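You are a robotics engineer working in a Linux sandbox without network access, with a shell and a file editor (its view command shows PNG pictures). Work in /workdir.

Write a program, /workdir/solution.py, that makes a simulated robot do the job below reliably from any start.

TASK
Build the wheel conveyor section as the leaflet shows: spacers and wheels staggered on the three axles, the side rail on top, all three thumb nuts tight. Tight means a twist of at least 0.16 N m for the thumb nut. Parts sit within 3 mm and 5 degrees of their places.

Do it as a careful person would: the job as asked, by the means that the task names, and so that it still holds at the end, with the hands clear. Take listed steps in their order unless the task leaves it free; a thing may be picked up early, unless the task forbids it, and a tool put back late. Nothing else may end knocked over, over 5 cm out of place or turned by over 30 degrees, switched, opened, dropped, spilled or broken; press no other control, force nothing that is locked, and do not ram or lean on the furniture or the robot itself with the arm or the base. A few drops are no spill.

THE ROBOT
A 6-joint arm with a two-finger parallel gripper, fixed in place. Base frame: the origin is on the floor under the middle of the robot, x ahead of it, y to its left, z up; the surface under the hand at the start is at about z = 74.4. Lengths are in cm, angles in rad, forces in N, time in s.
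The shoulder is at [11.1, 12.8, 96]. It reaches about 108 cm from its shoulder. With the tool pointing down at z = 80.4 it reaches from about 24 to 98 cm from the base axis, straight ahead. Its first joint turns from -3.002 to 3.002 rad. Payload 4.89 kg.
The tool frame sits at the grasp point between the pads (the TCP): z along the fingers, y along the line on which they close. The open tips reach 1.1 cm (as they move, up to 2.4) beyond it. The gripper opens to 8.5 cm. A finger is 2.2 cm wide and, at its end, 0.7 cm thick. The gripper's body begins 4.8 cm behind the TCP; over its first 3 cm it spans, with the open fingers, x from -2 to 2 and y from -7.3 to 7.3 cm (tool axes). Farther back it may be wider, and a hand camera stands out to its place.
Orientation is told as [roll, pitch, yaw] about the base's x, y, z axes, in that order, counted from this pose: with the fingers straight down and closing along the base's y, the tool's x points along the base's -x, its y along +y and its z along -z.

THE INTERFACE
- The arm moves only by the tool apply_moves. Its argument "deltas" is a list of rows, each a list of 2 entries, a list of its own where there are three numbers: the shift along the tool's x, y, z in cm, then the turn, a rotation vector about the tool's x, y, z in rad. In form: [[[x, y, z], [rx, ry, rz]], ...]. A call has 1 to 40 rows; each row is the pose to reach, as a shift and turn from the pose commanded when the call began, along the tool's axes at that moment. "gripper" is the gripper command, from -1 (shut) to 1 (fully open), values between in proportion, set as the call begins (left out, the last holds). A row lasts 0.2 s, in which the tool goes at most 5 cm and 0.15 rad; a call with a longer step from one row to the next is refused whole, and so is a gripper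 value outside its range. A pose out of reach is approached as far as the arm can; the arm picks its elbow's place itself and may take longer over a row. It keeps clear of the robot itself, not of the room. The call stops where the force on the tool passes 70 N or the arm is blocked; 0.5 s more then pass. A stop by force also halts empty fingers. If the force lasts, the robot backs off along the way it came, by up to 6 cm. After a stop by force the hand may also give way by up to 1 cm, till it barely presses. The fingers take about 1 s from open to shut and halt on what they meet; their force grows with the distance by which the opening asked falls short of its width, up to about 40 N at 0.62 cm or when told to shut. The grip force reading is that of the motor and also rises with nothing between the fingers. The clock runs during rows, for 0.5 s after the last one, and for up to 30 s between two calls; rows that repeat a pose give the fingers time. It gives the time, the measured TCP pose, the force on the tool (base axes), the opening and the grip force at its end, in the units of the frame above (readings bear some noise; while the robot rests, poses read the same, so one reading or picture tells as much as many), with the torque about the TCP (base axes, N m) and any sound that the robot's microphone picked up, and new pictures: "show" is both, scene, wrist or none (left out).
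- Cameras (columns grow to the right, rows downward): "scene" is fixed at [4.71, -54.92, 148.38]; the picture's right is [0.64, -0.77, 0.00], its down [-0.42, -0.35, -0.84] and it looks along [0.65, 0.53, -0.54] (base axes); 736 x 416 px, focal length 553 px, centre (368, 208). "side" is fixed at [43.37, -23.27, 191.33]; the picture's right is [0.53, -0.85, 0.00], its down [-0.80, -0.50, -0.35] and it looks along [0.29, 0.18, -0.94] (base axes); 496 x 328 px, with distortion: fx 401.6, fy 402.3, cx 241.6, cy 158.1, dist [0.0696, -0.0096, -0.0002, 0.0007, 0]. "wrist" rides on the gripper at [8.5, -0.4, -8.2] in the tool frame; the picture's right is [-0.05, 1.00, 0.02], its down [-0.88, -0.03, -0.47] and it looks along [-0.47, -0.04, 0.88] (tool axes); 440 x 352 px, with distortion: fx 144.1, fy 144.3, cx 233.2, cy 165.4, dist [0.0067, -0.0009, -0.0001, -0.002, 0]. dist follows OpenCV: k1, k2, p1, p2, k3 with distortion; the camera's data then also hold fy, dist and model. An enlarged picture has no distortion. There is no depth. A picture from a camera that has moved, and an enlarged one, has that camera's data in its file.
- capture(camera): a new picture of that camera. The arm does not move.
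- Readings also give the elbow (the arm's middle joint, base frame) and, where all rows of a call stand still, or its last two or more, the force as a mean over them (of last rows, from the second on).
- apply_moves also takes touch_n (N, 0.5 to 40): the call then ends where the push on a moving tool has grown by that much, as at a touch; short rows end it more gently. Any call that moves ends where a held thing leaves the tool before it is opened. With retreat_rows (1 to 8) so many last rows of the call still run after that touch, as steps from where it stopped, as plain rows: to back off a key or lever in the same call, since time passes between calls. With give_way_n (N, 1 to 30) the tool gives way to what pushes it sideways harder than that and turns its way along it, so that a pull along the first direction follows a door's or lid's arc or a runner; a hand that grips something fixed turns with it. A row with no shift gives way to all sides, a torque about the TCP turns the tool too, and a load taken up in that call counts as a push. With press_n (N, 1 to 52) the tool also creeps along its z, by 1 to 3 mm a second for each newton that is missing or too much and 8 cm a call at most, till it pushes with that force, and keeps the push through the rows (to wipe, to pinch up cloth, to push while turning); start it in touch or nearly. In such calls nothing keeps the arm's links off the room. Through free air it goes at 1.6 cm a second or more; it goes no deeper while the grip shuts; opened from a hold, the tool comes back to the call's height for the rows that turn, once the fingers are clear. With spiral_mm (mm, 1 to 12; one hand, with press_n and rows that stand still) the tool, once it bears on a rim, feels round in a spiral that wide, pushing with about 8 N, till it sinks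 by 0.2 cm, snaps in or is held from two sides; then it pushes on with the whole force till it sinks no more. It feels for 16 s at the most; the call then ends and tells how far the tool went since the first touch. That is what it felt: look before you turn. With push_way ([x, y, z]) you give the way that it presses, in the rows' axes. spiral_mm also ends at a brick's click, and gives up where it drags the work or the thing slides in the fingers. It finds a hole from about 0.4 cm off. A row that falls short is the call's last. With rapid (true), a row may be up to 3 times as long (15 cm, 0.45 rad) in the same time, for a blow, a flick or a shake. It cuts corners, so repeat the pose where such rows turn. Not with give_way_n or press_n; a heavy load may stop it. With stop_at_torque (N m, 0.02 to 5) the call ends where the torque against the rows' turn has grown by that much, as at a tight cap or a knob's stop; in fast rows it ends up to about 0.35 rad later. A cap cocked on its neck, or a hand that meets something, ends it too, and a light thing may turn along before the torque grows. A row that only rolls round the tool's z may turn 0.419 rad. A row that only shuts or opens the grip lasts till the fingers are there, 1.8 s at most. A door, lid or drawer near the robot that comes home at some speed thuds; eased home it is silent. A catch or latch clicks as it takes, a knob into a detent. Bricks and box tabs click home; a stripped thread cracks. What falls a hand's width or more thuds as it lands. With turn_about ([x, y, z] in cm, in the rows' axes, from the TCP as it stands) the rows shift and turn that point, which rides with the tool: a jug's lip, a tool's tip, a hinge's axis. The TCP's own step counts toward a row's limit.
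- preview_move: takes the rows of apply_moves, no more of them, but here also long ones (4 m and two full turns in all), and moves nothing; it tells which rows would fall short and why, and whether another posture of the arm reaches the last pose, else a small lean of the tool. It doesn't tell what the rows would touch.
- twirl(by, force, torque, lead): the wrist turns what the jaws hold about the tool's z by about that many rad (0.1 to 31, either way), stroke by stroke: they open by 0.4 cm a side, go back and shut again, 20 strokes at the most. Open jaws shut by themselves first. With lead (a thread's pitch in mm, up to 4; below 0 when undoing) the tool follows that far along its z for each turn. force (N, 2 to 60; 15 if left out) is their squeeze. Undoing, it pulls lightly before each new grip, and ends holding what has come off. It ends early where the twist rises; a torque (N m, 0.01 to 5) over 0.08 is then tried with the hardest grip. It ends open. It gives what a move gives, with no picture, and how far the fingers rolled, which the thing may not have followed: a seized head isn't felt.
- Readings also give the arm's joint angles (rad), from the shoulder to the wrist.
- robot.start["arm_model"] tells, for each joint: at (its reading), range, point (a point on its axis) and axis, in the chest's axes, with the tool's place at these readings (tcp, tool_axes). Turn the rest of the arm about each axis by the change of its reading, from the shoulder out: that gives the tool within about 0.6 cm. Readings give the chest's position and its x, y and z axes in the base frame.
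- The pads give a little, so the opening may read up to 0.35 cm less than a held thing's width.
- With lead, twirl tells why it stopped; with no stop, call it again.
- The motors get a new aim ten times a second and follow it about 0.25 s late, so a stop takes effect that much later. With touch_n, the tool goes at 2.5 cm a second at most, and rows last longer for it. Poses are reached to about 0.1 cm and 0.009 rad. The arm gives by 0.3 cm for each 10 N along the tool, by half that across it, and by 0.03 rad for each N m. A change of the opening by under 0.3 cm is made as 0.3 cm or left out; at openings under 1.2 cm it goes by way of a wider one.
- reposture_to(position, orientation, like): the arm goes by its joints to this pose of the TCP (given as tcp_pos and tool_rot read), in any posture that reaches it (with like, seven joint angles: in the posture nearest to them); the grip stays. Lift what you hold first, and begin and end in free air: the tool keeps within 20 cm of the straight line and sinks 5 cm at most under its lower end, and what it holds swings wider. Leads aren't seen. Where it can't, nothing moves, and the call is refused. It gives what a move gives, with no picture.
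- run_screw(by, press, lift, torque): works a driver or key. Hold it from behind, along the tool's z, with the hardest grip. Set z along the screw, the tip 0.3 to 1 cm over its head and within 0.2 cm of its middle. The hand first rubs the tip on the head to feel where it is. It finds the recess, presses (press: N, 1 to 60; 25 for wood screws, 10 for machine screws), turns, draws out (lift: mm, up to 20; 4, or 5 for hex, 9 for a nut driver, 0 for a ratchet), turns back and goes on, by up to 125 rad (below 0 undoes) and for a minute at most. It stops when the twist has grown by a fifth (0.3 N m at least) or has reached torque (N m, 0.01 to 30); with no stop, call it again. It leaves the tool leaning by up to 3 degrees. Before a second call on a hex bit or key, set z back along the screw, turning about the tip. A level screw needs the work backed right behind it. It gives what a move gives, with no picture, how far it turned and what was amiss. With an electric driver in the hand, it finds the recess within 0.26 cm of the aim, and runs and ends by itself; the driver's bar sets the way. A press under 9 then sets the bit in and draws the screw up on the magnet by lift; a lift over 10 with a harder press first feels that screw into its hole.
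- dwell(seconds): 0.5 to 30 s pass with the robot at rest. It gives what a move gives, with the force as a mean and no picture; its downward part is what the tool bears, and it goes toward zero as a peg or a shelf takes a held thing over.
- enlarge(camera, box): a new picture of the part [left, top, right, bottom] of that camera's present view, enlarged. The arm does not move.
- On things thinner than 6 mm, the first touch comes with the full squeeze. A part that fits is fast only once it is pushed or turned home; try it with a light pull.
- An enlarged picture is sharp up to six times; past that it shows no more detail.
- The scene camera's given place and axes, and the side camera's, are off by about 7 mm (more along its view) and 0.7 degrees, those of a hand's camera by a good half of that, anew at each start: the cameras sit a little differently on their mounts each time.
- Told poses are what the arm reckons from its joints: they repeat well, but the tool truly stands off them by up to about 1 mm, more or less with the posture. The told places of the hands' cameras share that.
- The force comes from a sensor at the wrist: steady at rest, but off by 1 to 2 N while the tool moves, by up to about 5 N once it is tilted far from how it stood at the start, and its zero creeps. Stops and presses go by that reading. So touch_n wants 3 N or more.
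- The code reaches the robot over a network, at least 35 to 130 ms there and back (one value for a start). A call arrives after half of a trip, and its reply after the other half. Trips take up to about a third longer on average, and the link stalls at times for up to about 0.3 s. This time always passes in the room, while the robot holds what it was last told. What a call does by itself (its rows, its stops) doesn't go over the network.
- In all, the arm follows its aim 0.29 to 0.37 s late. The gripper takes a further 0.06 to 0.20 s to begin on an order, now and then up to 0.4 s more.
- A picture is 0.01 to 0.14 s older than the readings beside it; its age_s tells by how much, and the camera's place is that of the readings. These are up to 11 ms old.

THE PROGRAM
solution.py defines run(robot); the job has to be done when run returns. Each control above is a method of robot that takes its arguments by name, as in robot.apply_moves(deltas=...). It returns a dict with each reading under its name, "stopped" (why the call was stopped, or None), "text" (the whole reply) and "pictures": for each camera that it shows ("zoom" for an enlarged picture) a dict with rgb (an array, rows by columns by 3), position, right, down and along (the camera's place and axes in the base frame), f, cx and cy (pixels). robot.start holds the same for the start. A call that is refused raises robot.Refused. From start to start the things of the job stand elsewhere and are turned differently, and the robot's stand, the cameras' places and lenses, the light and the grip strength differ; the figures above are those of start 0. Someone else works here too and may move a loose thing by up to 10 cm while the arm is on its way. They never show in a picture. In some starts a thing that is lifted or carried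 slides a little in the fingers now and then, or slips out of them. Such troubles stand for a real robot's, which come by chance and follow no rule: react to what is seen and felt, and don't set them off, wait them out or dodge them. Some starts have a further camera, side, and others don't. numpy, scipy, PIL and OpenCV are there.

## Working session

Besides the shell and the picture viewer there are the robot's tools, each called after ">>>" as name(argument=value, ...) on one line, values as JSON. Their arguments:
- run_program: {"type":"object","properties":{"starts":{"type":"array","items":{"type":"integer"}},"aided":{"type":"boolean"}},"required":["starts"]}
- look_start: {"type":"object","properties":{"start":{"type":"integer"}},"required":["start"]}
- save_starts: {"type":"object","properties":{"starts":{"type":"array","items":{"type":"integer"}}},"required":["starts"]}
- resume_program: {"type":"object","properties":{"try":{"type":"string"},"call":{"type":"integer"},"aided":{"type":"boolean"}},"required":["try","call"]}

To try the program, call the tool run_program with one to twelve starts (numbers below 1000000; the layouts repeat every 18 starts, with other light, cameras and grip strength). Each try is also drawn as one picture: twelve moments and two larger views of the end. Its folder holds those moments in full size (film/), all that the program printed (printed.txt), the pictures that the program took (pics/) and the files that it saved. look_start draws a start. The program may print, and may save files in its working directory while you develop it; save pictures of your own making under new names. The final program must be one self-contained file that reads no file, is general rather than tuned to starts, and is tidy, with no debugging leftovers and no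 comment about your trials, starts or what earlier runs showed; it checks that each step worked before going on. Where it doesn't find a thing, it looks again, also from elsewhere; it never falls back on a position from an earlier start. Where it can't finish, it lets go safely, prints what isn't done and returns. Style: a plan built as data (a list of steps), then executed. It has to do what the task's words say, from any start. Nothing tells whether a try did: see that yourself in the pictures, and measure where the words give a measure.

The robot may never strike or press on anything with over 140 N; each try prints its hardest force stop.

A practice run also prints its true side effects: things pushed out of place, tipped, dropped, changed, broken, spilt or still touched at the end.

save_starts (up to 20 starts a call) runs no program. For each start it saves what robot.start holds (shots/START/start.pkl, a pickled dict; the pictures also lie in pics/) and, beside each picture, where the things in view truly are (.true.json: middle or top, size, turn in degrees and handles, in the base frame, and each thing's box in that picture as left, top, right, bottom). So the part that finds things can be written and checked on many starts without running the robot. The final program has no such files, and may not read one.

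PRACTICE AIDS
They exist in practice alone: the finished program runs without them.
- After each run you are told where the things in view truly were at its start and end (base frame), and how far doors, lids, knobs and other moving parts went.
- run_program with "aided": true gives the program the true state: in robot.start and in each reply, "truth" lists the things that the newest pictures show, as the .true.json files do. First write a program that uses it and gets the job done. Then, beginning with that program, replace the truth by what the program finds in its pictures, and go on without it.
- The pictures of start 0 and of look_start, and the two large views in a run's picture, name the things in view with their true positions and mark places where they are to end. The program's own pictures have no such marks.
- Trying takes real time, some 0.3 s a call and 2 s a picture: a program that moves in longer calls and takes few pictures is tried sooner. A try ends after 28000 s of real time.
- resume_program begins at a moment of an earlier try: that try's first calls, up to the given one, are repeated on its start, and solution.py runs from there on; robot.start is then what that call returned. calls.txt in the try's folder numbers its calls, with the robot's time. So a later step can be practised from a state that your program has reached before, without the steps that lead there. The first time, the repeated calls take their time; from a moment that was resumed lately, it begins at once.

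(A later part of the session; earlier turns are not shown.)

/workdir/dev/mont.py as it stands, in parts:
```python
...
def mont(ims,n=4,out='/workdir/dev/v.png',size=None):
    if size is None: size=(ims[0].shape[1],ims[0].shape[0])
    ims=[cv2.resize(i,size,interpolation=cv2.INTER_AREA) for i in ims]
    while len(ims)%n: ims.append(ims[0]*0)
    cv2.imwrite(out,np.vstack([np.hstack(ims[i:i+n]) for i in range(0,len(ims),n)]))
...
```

View /workdir/dev/v.png

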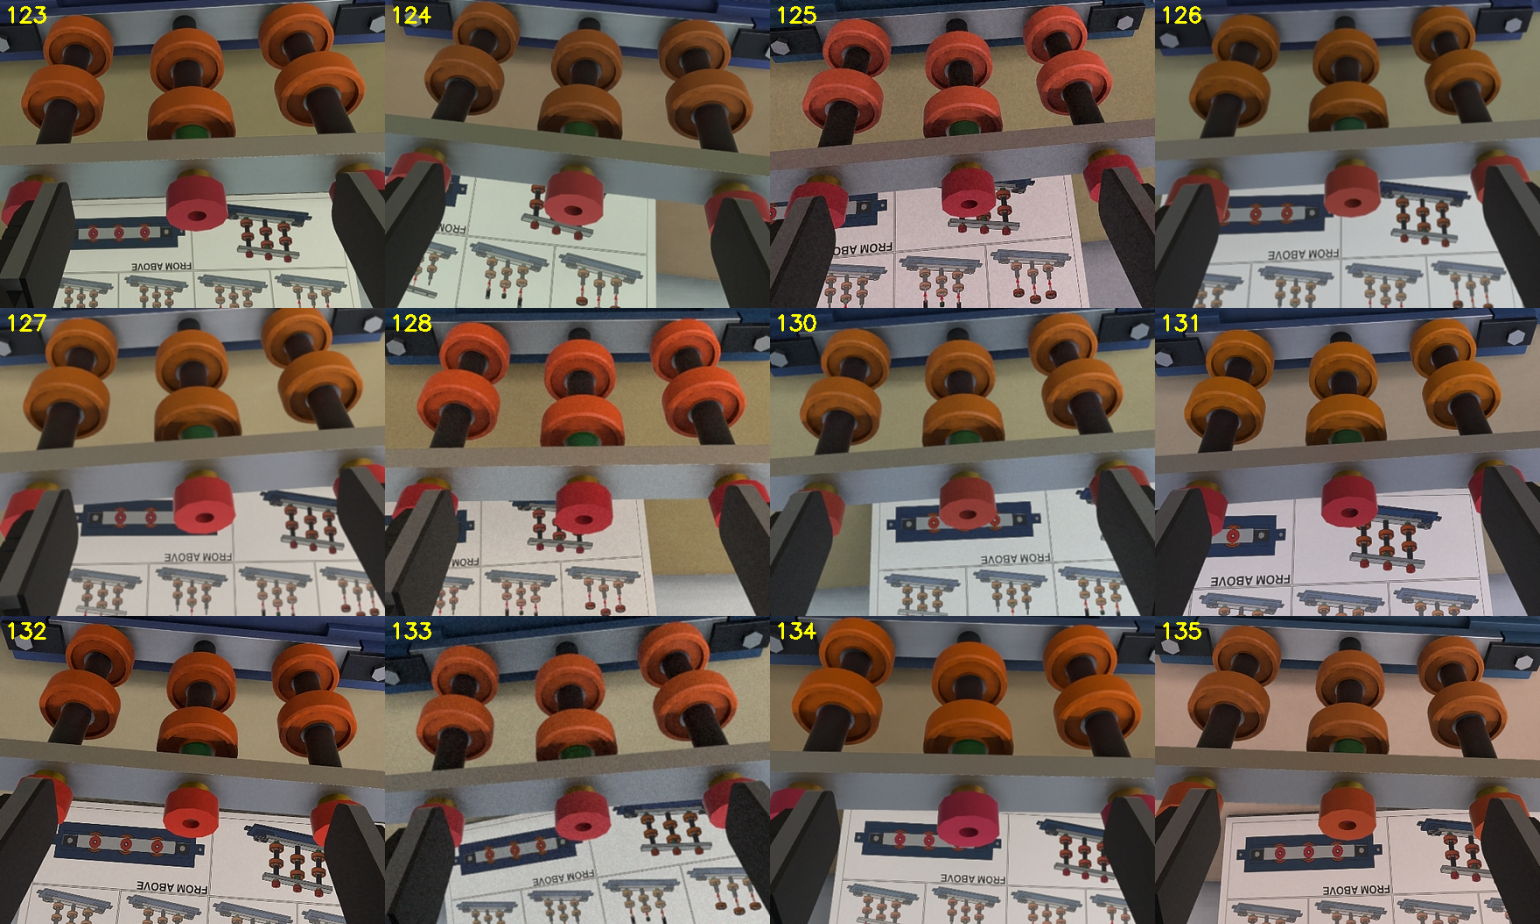

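View /workdir/runs/028_start132/film.png

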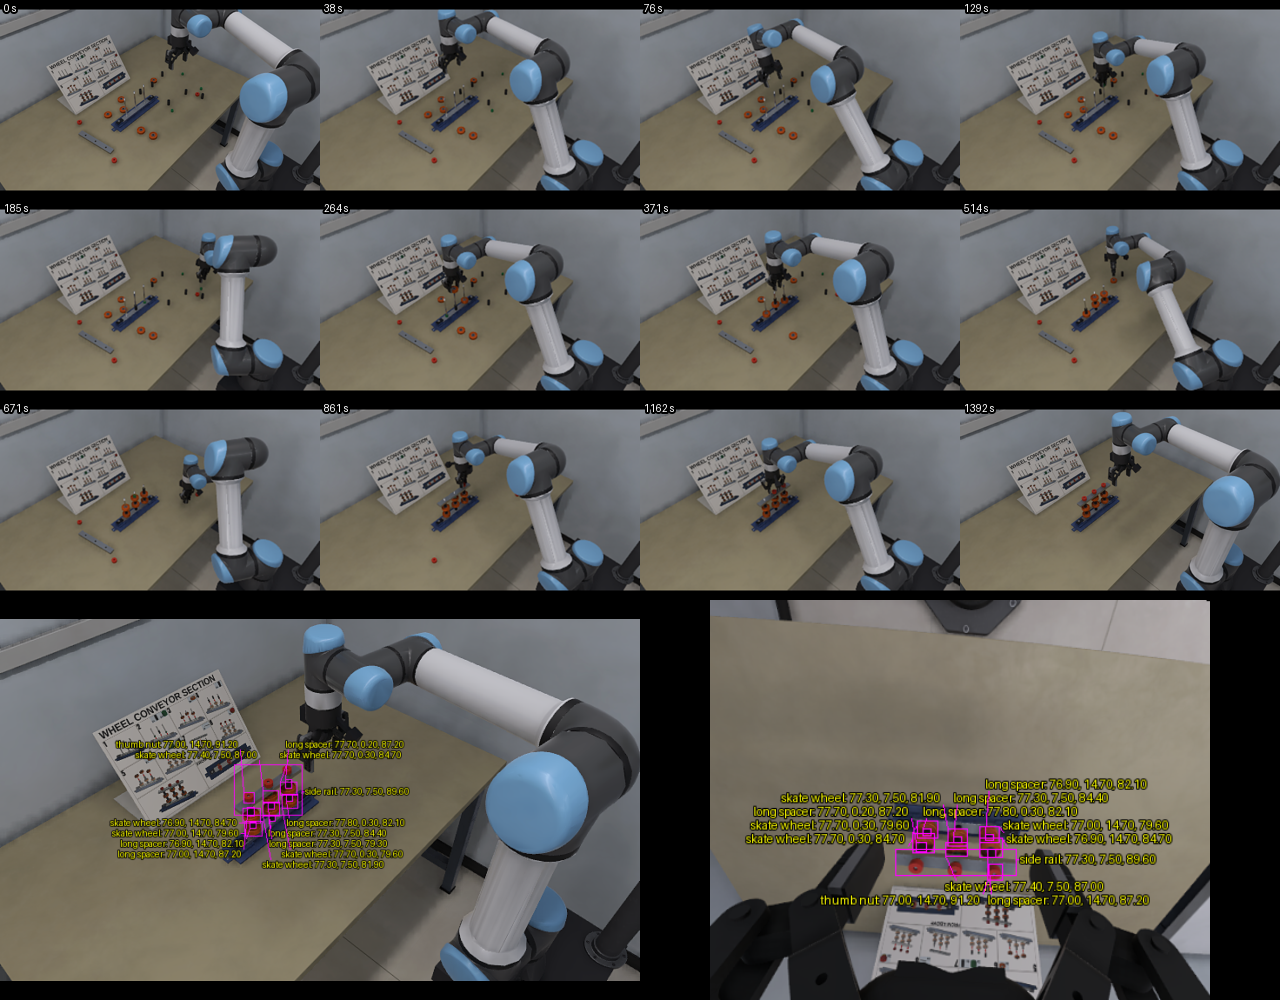

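```bash
cd /workdir && head -c 1200 runs/028_start132/calls.txt; echo; echo ...; grep -n -i "twirl" runs/028_start132/calls.txt | cut -c1-260 | tail -12; echo; grep -n -i "stop" runs/028_start132/calls.txt | cut -c1-220 | tail -30; echo; grep -n "not on the axle\|out of reach\|TIGHT\|def tighten" solution.py
```

```text
1 0.1 s capture
2 3.9 s apply_moves
3 4.0 s enlarge
4 6.6 s apply_moves
5 6.7 s enlarge
6 9.0 s apply_moves
7 12.6 s apply_moves
8 17.5 s apply_moves
9 18.5 s apply_moves
10 22.4 s apply_moves
11 24.4 s apply_moves
12 26.6 s apply_moves
13 30.6 s apply_moves
14 30.8 s enlarge
15 33.4 s apply_moves
16 33.6 s enlarge
17 33.7 s enlarge
18 34.0 s enlarge
19 34.4 s enlarge
20 34.6 s enlarge
21 35.0 s enlarge
22 35.3 s enlarge
23 35.6 s enlarge
24 38.4 s apply_moves
25 38.5 s enlarge
26 38.7 s enlarge
27 38.8 s enlarge
28 39.0 s enlarge
29 39.3 s enlarge
30 39.6 s enlarge
31 40.0 s enlarge
32 42.6 s apply_moves
33 42.7 s enlarge
34 42.9 s enlarge
35 43.0 s enlarge
36 43.2 s enlarge
37 43.5 s enlarge
38 43.8 s enlarge
39 44.2 s enlarge
40 46.6 s apply_moves
41 46.8 s enlarge
42 46.9 s enlarge
43 47.1 s enlarge
44 47.2 s enlarge
45 47.5 s enlarge
46 47.9 s enlarge
47 48.2 s enlarge
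48 52.5 s apply_moves
49 52.6 s enlarge
50 52.8 s enlarge
51 52.9 s enlarge
52 53.1 s enlarge
53 53.4 s enlarge
54 53.8 s enlarge
55 54.1 s enlarge
56 58.6 s apply_moves
57 58.8 s enlarge
58 58.9 s enlarge
59 59.0 s enlarge
60 59.2 s enlarge
61 59.5 s enlarge
62 59.9 s enlarge
63 64.3 s apply_moves
64 64.5 s enl
...
497:497 860.6 s twirl
504:504 951.6 s twirl
532:532 1065.6 s twirl
539:539 1162.4 s twirl
567:567 1276.8 s twirl
574:574 1366.8 s twirl


588:            if stopped or "out of reach" in reply["text"]:
590:                raise Mishap(stopped.split(";")[0] or "a pose was out of reach")
1687:            raise Mishap(f"the {kind} is not on the axle")
1711:    def tighten(self, axle):
```

```bash
cd /workdir && cat src/h_plan.py; ls src; ls runs/028_start132/pics | wc -l
```

```text
# ---------------------------------------------------------------- the plan

Step = namedtuple("Step", "goal action arguments", defaults=[()])
ATTEMPTS = 12
FRUITLESS_SEARCHES = 3


def build_plan():
    plan = [Step("find the fixture", Fitter.find_fixture),
            Step("feel the table's height", Fitter.touch_table),
            Step("find the leaflet", Fitter.find_leaflet),
            Step("calibrate the hand camera", Fitter.calibrate),
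            Step("measure the axles", Fitter.measure_axles),
            Step("find the parts", Fitter.take_stock)]
    for level, layer in enumerate(LAYERS, 1):
        plan += [Step(f"put a {kind} on the {AXLE_NAMES[axle]} axle (layer {level})", Fitter.mount, (kind, axle))
                 for axle, kind in enumerate(layer)]
    plan.append(Step("put the side rail on top", Fitter.mount, (RAIL, 1)))
    for axle, name in enumerate(AXLE_NAMES):
        plan.append(Step(f"set a thumb nut on the {name} axle", Fitter.mount, (NUT, axle)))
        plan.append(Step(f"tighten the {name} thumb nut", Fitter.tighten, (axle,)))
    return plan + [Step("check the whole section", Fitter.inspect), Step("take the hand clear", Fitter.withdraw)]


def carry_out(step, fitter):
    """Tries a step until it has worked. Returns whether it did."""
    fruitless = 0
    for attempt in range(ATTEMPTS):
        try:
            if attempt:
                fitter.recover()
            step.action(fitter, *step.arguments)
            return True
        except (Mishap, fitter.robot.Refused) as mishap:
            print(f"{step.goal}: {mishap}")
            fruitless += isinstance(mishap, Unavailable)
        if fruitless == FRUITLESS_SEARCHES:
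            break
    return False


def run(robot):
    fitter = Fitter(robot)
    plan = build_plan()
    for done, step in enumerate(plan):
        if not carry_out(step, fitter):
            carry_out(plan[-1], fitter)
            print("Not done:", "; ".join(left.goal for left in plan[done:-1]))
            return
    print("The conveyor section is built and its thumb nuts are tight.")
a_shapes.py
b_vision.py
c_arm.py
d_bench.py
e_planner.py
f_scout.py
g_fitter.py
h_plan.py
380
```

```bash
cd /workdir && sed -n 570,600p solution.py; echo ......; sed -n 1600,1768p solution.py
```

```text
        rest = np.vstack([box_skin(box, 1.4) for box in fingers[4:] + [BODY_BOX, BACK_BOX]]
                         + barrel + [camera, bracket])
        return np.vstack([tips, rest]), np.r_[np.full(len(tips), 0.15), np.full(len(rest), 0.6)]

    def follow(self, poses, **options):
        """Runs through the poses, a row each. Returns whether a touch ended the move."""
        while poses:
            pos, axes = self.aim
            rows = [[(p - pos) @ axes, turn_vector(axes.T @ a)] for p, a in poses[:40]]
            rows = list(itertools.takewhile(lambda row: norm(row[1]) < 2.8, rows))
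            reply = self.robot.apply_moves(deltas=np.array(rows).tolist(), **options)
            self.read(reply)
            self.aim, poses = poses[len(rows) - 1], poses[len(rows):]
            stopped = str(reply["stopped"] or "")
            if "as much as was asked" in stopped:
                way = unit(self.aim[0] - pos)
                self.aim = pos + way * ((self.pos - pos) @ way), self.aim[1]
                return True
            if stopped or "out of reach" in reply["text"]:
                self.aim = self.pose
                raise Mishap(stopped.split(";")[0] or "a pose was out of reach")
        return False

    def glide(self, poses, step=3.5, rest=0, **options):
        """Follows a finely drawn path, starting and ending softly."""
        poses = [self.aim] + poses
        places = np.array([p for p, _ in poses])
        turns = [turn_vector(b[1] @ a[1].T) for a, b in zip(poses, poses[1:])]
        rows = np.maximum(norm(np.diff(places, axis=0)) / step, norm(np.array(turns)) / 0.13)
        clock = np.r_[0, np.cumsum(rows + 1e-6)]
        paces = np.ones(int(np.ceil(clock[-1])))
......
                ends.append(arm.pos)
            middle = middle + way * ((np.mean(ends, 0) - middle) @ way)
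            start = start + way * ((middle - start) @ way)
            arm.move(start)
        return middle

    def feel_down(self, over, depth):
        """Lowers the held part from the tool place `over`, past the axle's tip and the shoulder under its thread."""
        arm = self.arm
        axes = arm.aim[1]
        frame = turn((heading(axes[:, 1]) - np.pi / 2) * UP)
        at_tip, at_shoulder, first = HoleSearch(over, frame, 0.07 if self.held.kind == NUT else 0.1), None, over
        for _ in range(35):
            if not arm.move(over - depth * UP, step=0.25, touch_n=5) or (over - arm.pos)[2] > depth - 0.1:
                if norm(over - first) > 0.35 and not at_shoulder:
                    self.middle_of_play(frame)
                return over
            miss = arm.pos
            inside = (over - miss)[2] > 0.7 * THREAD_LENGTH
            lifted = at_height(over, 0.3 + (miss[2] if inside else max(miss[2], over[2])))
            if inside and not at_shoulder:
                arm.move(lifted)
                at_shoulder = HoleSearch(self.middle_of_play(frame), frame, 0.025)
                over = at_height(arm.aim[0], over[2])
            else:
                over = over + at_height((at_shoulder if inside else at_tip).next_after(miss) - miss, 0)
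                arm.follow([(lifted, axes)] * 2 + [(at_height(over, lifted[2]), axes)])
        raise Mishap(f"the {self.held.kind} didn't go onto the axle")

    def thread(self, axle):
        """Takes the held part down the axle as far as the hand can go."""
        arm, planner = self.arm, self.planner
        tip = self.bench.axles[axle].top
        axes = planner.delivery(self.held, axle)
        self.go(tip - axes @ self.held.bottom + 2 * UP, axes)
        self.check_grip()
        axes = planner.righted(self.held, axes)
        over = tip - axes @ self.held.bottom
        arm.trim(over + 0.6 * UP, axes)
        over = self.feel_down(over, planner.entry(self.held))
        if self.held.kind != NUT:
            arm.move(over - planner.stroke(self.held, axes, axle) * UP, step=0.5, touch_n=10)

    def let_go(self):
        self.held, self.last_seen, width = None, self.arm.pos, self.arm.width
        self.arm.grip(width + 1.1)

    def set_aside(self):
        """Puts the held part down on the table, so that it can be taken afresh."""
        pos, axes = self.planner.resting_place(self.held)
        self.go(pos + 3 * UP, axes)
        self.arm.move(pos - UP, step=0.2, touch_n=4)
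        self.let_go()
        self.arm.move(self.arm.aim[0] - 3 * axes[:, 2], step=0.3)

    def on_axle(self, kind, axle):
        """The part that is on this axle over those already mounted, or None."""
        arm, bench = self.arm, self.bench
        seat = bench.place_of(kind, axle)
        tip = bench.axles[axle].top
        arm.move(arm.within_reach(at_height(arm.aim[0], max(arm.aim[0][2], tip[2] + 6)), arm.aim[1]), step=2.0)
        for yaw in bench.facing + np.array([0, 0.6, -0.6]):
            self.hover(tip + tool_axes(yaw) @ [3, 0, -6], yaw)
            for rise in (1.2 if kind == NUT else 0.2, (tip - seat.bottom)[2] + 0.2):
                view = arm.look(seat.centre + rise / 2 * UP, min(rise / 3 + norm(seat.half) + 0.7, 10))
                view.hide([other.corners() for other in bench.mounted])
                guess = scan([seat], [view], lattice([0], [0], np.arange(-0.2, rise, 0.05)))[0]
                part = fit(guess, [view], (0.05, 0.05, 0.1), reaches=(0.1, 0.06, 0.06))
                if part.quality > (0.5 if rise < 0.5 else SURE):
                    return part
        return None

    def mount(self, kind, axle):
        """Puts a part on the axle and checks that it is there."""
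        arm, bench = self.arm, self.bench
        seat = bench.place_of(kind, axle)
        self.take(*self.choose(kind))
        if slant(self.held) > STEEPEST_LEAN + 0.1:
            raise Mishap(f"the {kind} has to be put down and taken another way")
        try:
            self.thread(axle)
        except Mishap:
            if self.holding() or norm((arm.pos - seat.centre)[:2]) > 3:
                raise
        self.let_go()
        part = self.on_axle(kind, axle)
        if part is None:
            raise Mishap(f"the {kind} is not on the axle")
        if kind == NUT:
            bench.nuts[axle] = part
        elif norm(part.centre - seat.centre) < 0.5:
            bench.add_mounted(kind, axle)
        else:
            bench.note(part)
            raise Mishap(f"the {kind} hangs on the axle")
        self.wanted[kind] -= 1

    def twist_home(self):
        """Turns the nut between the fingers till the wrist reads the full twist. Returns whether it did."""
        arm = self.arm
        opening, slack = arm.width, arm.moment[2]
        arm.grip(0.0)
        for _ in range(50):
            pos, axes = arm.aim
            arm.move(pos, axes @ turn([0, 0, 0.02]), step=1.0, rest=1)
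            twist = arm.moment[2] - slack
            if twist >= NUT_TORQUE or arm.strain(*arm.aim) > 0.9:
                break
        arm.grip(opening)
        return twist >= NUT_TORQUE

    def tighten(self, axle):
        """Runs the nut down till it is tight and is seen to sit on the rail."""
        arm, bench = self.arm, self.bench
        if axle not in bench.nuts:
            self.mount(NUT, axle)
        seat = bench.place_of(NUT, axle)
        for _ in range(7):
            nut = seat.moved((bench.nuts[axle].centre - seat.centre) * UP)
            grasp = grasp_at(nut, tool_axes(bench.facing), 2 * nut.half[0], 1.0, raised=0.3)
            arm.grip(grasp.opening)
            self.go(grasp.pos + 4 * UP, grasp.axes)
            arm.move(grasp.pos, step=0.5, touch_n=7)
            tight = arm.twirl(by=31, force=20, torque=0.25, lead=THREAD_LEAD_MM) and self.twist_home()
            nut = self.on_axle(NUT, axle)
            if nut is None:
                del bench.nuts[axle]
                self.wanted[NUT] += 1
                raise Mishap("the thumb nut has left the axle")
            bench.nuts[axle] = nut
            if tight and norm(nut.centre - seat.centre) < 0.3:
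                return
        raise Mishap("the thumb nut doesn't run down")

    def shows_colour(self, part):
        """Whether the near side of a mounted spacer shows its colour, allowing for the glow of the wheel below."""
        view = self.arm.look(part.centre, 8)
        wall = part.centre + arc(part.half[0], -0.4 * part.scale, heading(view.eye - part.centre), 0.9, 12)[0]
        colour = self.bench.colours(view, warmth=0.35)[COLOUR[part.kind]].astype(np.float32)
        return (sample(colour, view.project(wall)) * view.shows(wall)).mean() > SURE

    def inspect(self):
        """Checks from the front that no stack has lost its uppermost part."""
        bench = self.bench
        self.arm.grip(FULL_OPENING)
        for part in bench.mounted[-1 - len(AXLE_NAMES):-1]:
            self.hover(part.top + bench.axes @ [0, 6, 7], bench.facing, -0.3)
            if not self.shows_colour(part):
                raise Unavailable(f"a {part.kind} is not seen under the rail")

    def free_hand(self):
        """Puts down what is still held and brings the hand up into free air."""
        if self.held and self.holding():
            self.set_aside()
        elif self.held:
            self.let_go()
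        self.arm.move(self.planner.above(*self.arm.aim))

    def recover(self):
        self.free_hand()
        if self.last_seen is not None:
            self.take_stock()

    def withdraw(self):
        self.free_hand()
        self.hover(self.bench.point(0, 20, LOOKOUT_HEIGHT), self.bench.facing)


# ---------------------------------------------------------------- the plan
```

```bash
cd /workdir && awk '$2>480 && $2<640' runs/028_start132/calls.txt | tr '\n' ';' | cut -c1-3500; echo; ls runs/028_start132/pics | grep png | tr '\n' ' ' | cut -c1-4000; cat dev/mont.py
```

```text
322 482.3 s apply_moves;323 482.4 s enlarge;324 486.4 s apply_moves;325 486.6 s enlarge;326 489.3 s apply_moves;327 490.4 s apply_moves;328 492.4 s apply_moves;329 495.5 s apply_moves;330 495.6 s enlarge;331 497.3 s apply_moves;332 500.3 s apply_moves;333 502.6 s apply_moves;334 503.8 s apply_moves;335 506.2 s apply_moves;336 508.1 s apply_moves;337 508.2 s enlarge;338 509.6 s apply_moves;339 513.7 s apply_moves;340 513.9 s enlarge;341 517.9 s apply_moves;342 518.1 s enlarge;343 520.0 s apply_moves;344 521.0 s apply_moves;345 523.0 s apply_moves;346 527.6 s apply_moves;347 527.7 s enlarge;348 529.4 s apply_moves;349 532.4 s apply_moves;350 535.1 s apply_moves;351 536.3 s apply_moves;352 538.9 s apply_moves;353 540.8 s apply_moves;354 540.9 s enlarge;355 542.5 s apply_moves;356 547.2 s apply_moves;357 547.4 s enlarge;358 551.3 s apply_moves;359 551.4 s enlarge;360 553.1 s apply_moves;361 554.1 s apply_moves;362 556.1 s apply_moves;363 560.2 s apply_moves;364 560.4 s enlarge;365 562.0 s apply_moves;366 565.0 s apply_moves;367 567.7 s apply_moves;368 569.3 s apply_moves;369 571.8 s apply_moves;370 573.6 s apply_moves;371 573.7 s enlarge;372 575.3 s apply_moves;373 579.8 s apply_moves;374 579.9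 s enlarge;375 583.9 s apply_moves;376 584.0 s enlarge;377 585.7 s apply_moves;378 586.7 s apply_moves;379 588.7 s apply_moves;380 592.1 s apply_moves;381 593.1 s apply_moves;382 594.1 s apply_moves;383 595.5 s apply_moves;384 596.6 s apply_moves;385 598.6 s apply_moves;386 601.0 s apply_moves;387 601.2 s enlarge;388 603.2 s apply_moves;389 606.4 s apply_moves;390 606.6 s enlarge;391 610.5 s apply_moves;392 610.6 s enlarge;393 612.3 s apply_moves;394 613.3 s apply_moves;395 615.4 s apply_moves;396 619.3 s apply_moves;397 619.4 s enlarge;398 621.1 s apply_moves;399 622.5 s apply_moves;400 624.0 s apply_moves;401 627.0 s apply_moves;402 628.6 s apply_moves;403 629.9 s apply_moves;404 632.1 s apply_moves;405 633.9 s apply_moves;406 634.0 s enlarge;407 635.5 s apply_moves;

000_scene.png 000_side.png 000_wrist.png 001_wrist.png 003_zoom.png 006_zoom.png 019_zoom.png 021_zoom.png 022_zoom.png 023_zoom.png 024_zoom.png 025_zoom.png 026_zoom.png 027_zoom.png 028_zoom.png 031_zoom.png 032_zoom.png 033_zoom.png 034_zoom.png 035_zoom.png 036_zoom.png 037_zoom.png 039_zoom.png 040_zoom.png 041_zoom.png 042_zoom.png 043_zoom.png 045_zoom.png 046_zoom.png 048_zoom.png 049_zoom.png 050_zoom.png 051_zoom.png 052_zoom.png 053_zoom.png 054_zoom.png 057_zoom.png 058_zoom.png 059_zoom.png 060_zoom.png 061_zoom.png 062_zoom.png 063_zoom.png 066_zoom.png 067_zoom.png 068_zoom.png 069_zoom.png 070_zoom.png 071_zoom.png 074_zoom.png 075_zoom.png 076_zoom.png 077_zoom.png 078_zoom.png 079_zoom.png 080_zoom.png 083_zoom.png 084_zoom.png 085_zoom.png 086_zoom.png 087_zoom.png 088_zoom.png 089_zoom.png 091_zoom.png 092_zoom.png 093_zoom.png 094_zoom.png 095_zoom.png 096_zoom.png 098_zoom.png 100_zoom.png 104_zoom.png 105_zoom.png 106_zoom.png 107_zoom.png 108_zoom.png 109_zoom.png 111_zoom.png 112_zoom.png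 113_zoom.png 114_zoom.png 118_zoom.png 119_zoom.png 121_zoom.png 122_zoom.png 123_zoom.png 124_zoom.png 125_zoom.png 126_zoom.png 127_zoom.png 131_zoom.png 134_zoom.png 140_zoom.png 159_zoom.png 162_zoom.png 165_zoom.png 171_zoom.png 179_zoom.png 183_zoom.png 185_zoom.png 191_zoom.png 199_zoom.png 202_zoom.png 205_zoom.png 210_zoom.png 218_zoom.png 222_zoom.png 224_zoom.png 229_zoom.png 237_zoom.png 241_zoom.png 243_zoom.png 248_zoom.png 256_zoom.png 259_zoom.png 262_zoom.png 267_zoom.png 275_zoom.png 278_zoom.png 280_zoom.png 286_zoom.png 295_zoom.png 298_zoom.png 300_zoom.png 305_zoom.png 315_zoom.png 319_zoom.png 321_zoom.png 326_zoom.png 336_zoom.png 339_zoom.png 341_zoom.png 351_zoom.png 352_zoom.png 354_zoom.png 355_zoom.png 357_zoom.png 358_zoom.png 362_zoom.png 365_zoom.png 368_zoom.png 373_zoom.png 380_zoom.png 384_zoom.png 386_zoom.png 391_zoom.png 399_zoom.png 402_zoom.png 404_zoom.png 409_zoom.png 417_zoom.png 420_zoom.png 422_zoom.png 434_zoom.png 437_zoom.png 439_zoom.png 444_zoom.png 454_zoom.png 457_zoom.png 459_zoom.png 470_zoom.png 473_zoom.png 476_zoom.png 481_zoom.png 499_zoom.png 502_zoom.png 504_zoom.png 509_zoom.png 527_zoom.png 530_zoom.png 532_zoom.png 537_zoom.png 545_zoom.png 553_zoom.png 566_zoom.png 569_zoom.png 571_zoom.png 576_zoom.png 582_zoom.png 590_zoom.png 603_zoom.png 606_zoom.png 608_zoom.png 613_zoom.png 619_zoom.png 627_zoom.png 640_zoom.png 643_zoom.png 645_zoom.png 647_zoom.png 
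import sys,cv2,numpy as np,glob
def mont(ims,n=4,out='/workdir/dev/v.png',size=None):
    if size is None: size=(ims[0].shape[1],ims[0].shape[0])
    ims=[cv2.resize(i,size,interpolation=cv2.INTER_AREA) for i in ims]
    while len(ims)%n: ims.append(ims[0]*0)
    cv2.imwrite(out,np.vstack([np.hstack(ims[i:i+n]) for i in range(0,len(ims),n)]))
if __name__=='__main__':
    n=int(sys.argv[1]); ims=[]
    for f in sys.argv[2:]:
        im=cv2.imread(f); cv2.putText(im,f.split('/')[-1][:-4],(3,14),0,.5,(0,255,255),1); ims.append(im)
    mont(ims,n)
```

```bash
cd /workdir/dev && P=../runs/028_start132/pics; python3 - <<'E'
import cv2
from mont import mont
ims=[]
for n in [336,339,341,351,352,354,355,357,358,362,365,368,373,380,384]:
    im=cv2.imread(f'../runs/028_start132/pics/{n}_zoom.png'); cv2.putText(im,str(n),(5,25),0,.8,(0,255,255),2); ims.append(im)
mont(ims,5,size=(308,246))
E
awk '$2>395 && $2<480' ../runs/028_start132/calls.txt | tr '\n' ';'
```

```text
271 397.7 s apply_moves;272 400.7 s apply_moves;273 402.0 s apply_moves;274 404.6 s apply_moves;275 406.4 s apply_moves;276 406.6 s enlarge;277 408.4 s apply_moves;278 411.6 s apply_moves;279 411.8 s enlarge;280 415.8 s apply_moves;281 416.0 s enlarge;282 418.5 s apply_moves;283 419.6 s apply_moves;284 421.6 s apply_moves;285 424.9 s apply_moves;286 425.0 s enlarge;287 426.7 s apply_moves;288 428.1 s apply_moves;289 429.6 s apply_moves;290 432.6 s apply_moves;291 435.4 s apply_moves;292 436.9 s apply_moves;293 439.5 s apply_moves;294 441.3 s apply_moves;295 441.4 s enlarge;296 443.0 s apply_moves;297 446.5 s apply_moves;298 446.6 s enlarge;299 450.6 s apply_moves;300 450.8 s enlarge;301 452.7 s apply_moves;302 453.7 s apply_moves;303 455.7 s apply_moves;304 458.5 s apply_moves;305 459.6 s apply_moves;306 461.0 s apply_moves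;307 462.6 s apply_moves;308 463.8 s apply_moves;309 464.0 s enlarge;310 464.1 s enlarge;311 466.8 s apply_moves;312 466.9 s enlarge;313 467.1 s enlarge;314 470.7 s apply_moves;315 470.9 s enlarge;316 471.0 s enlarge;317 472.1 s apply_moves;318 474.1 s apply_moves;319 477.1 s apply_moves;320 477.2 s enlarge;321 479.2 s apply_moves;
```

View /workdir/dev/v.png

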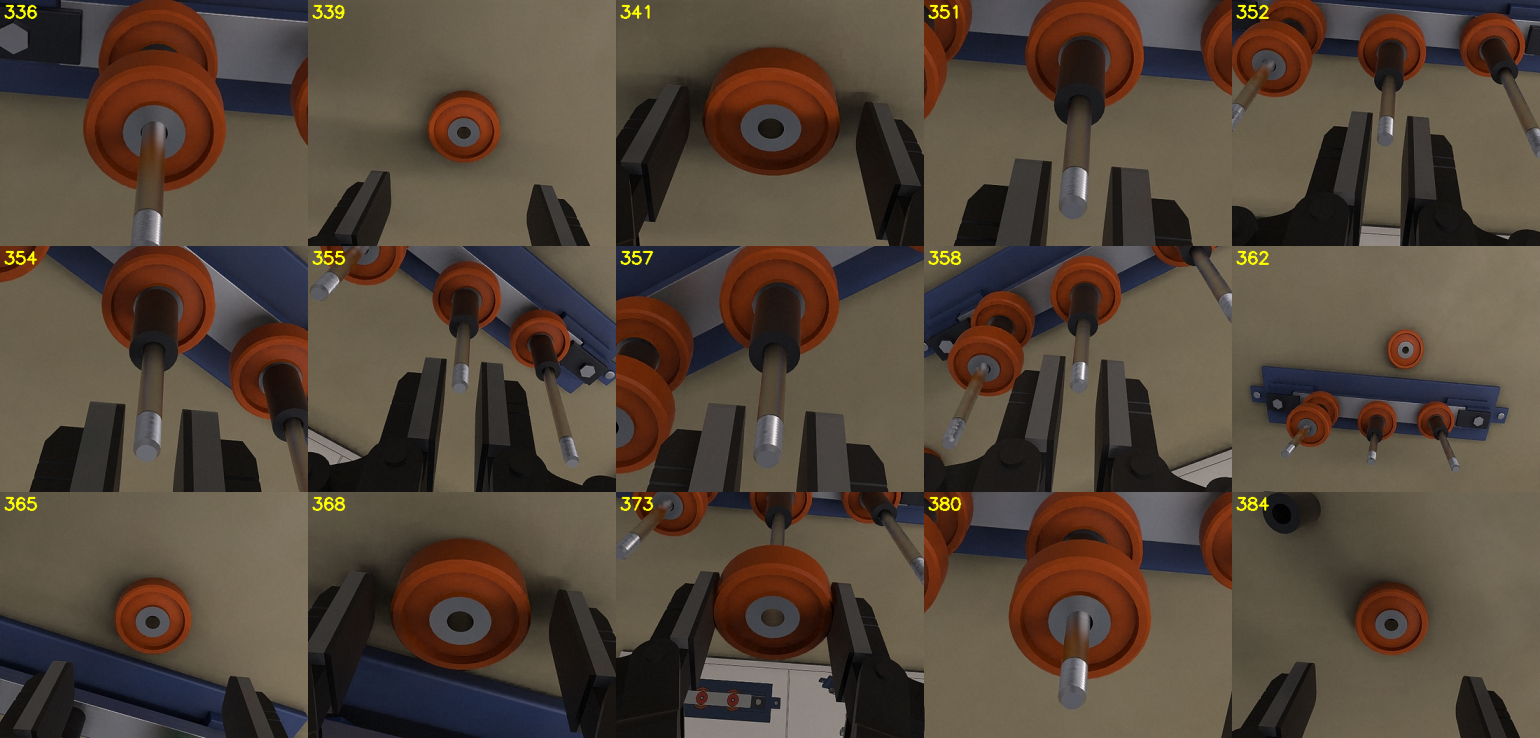

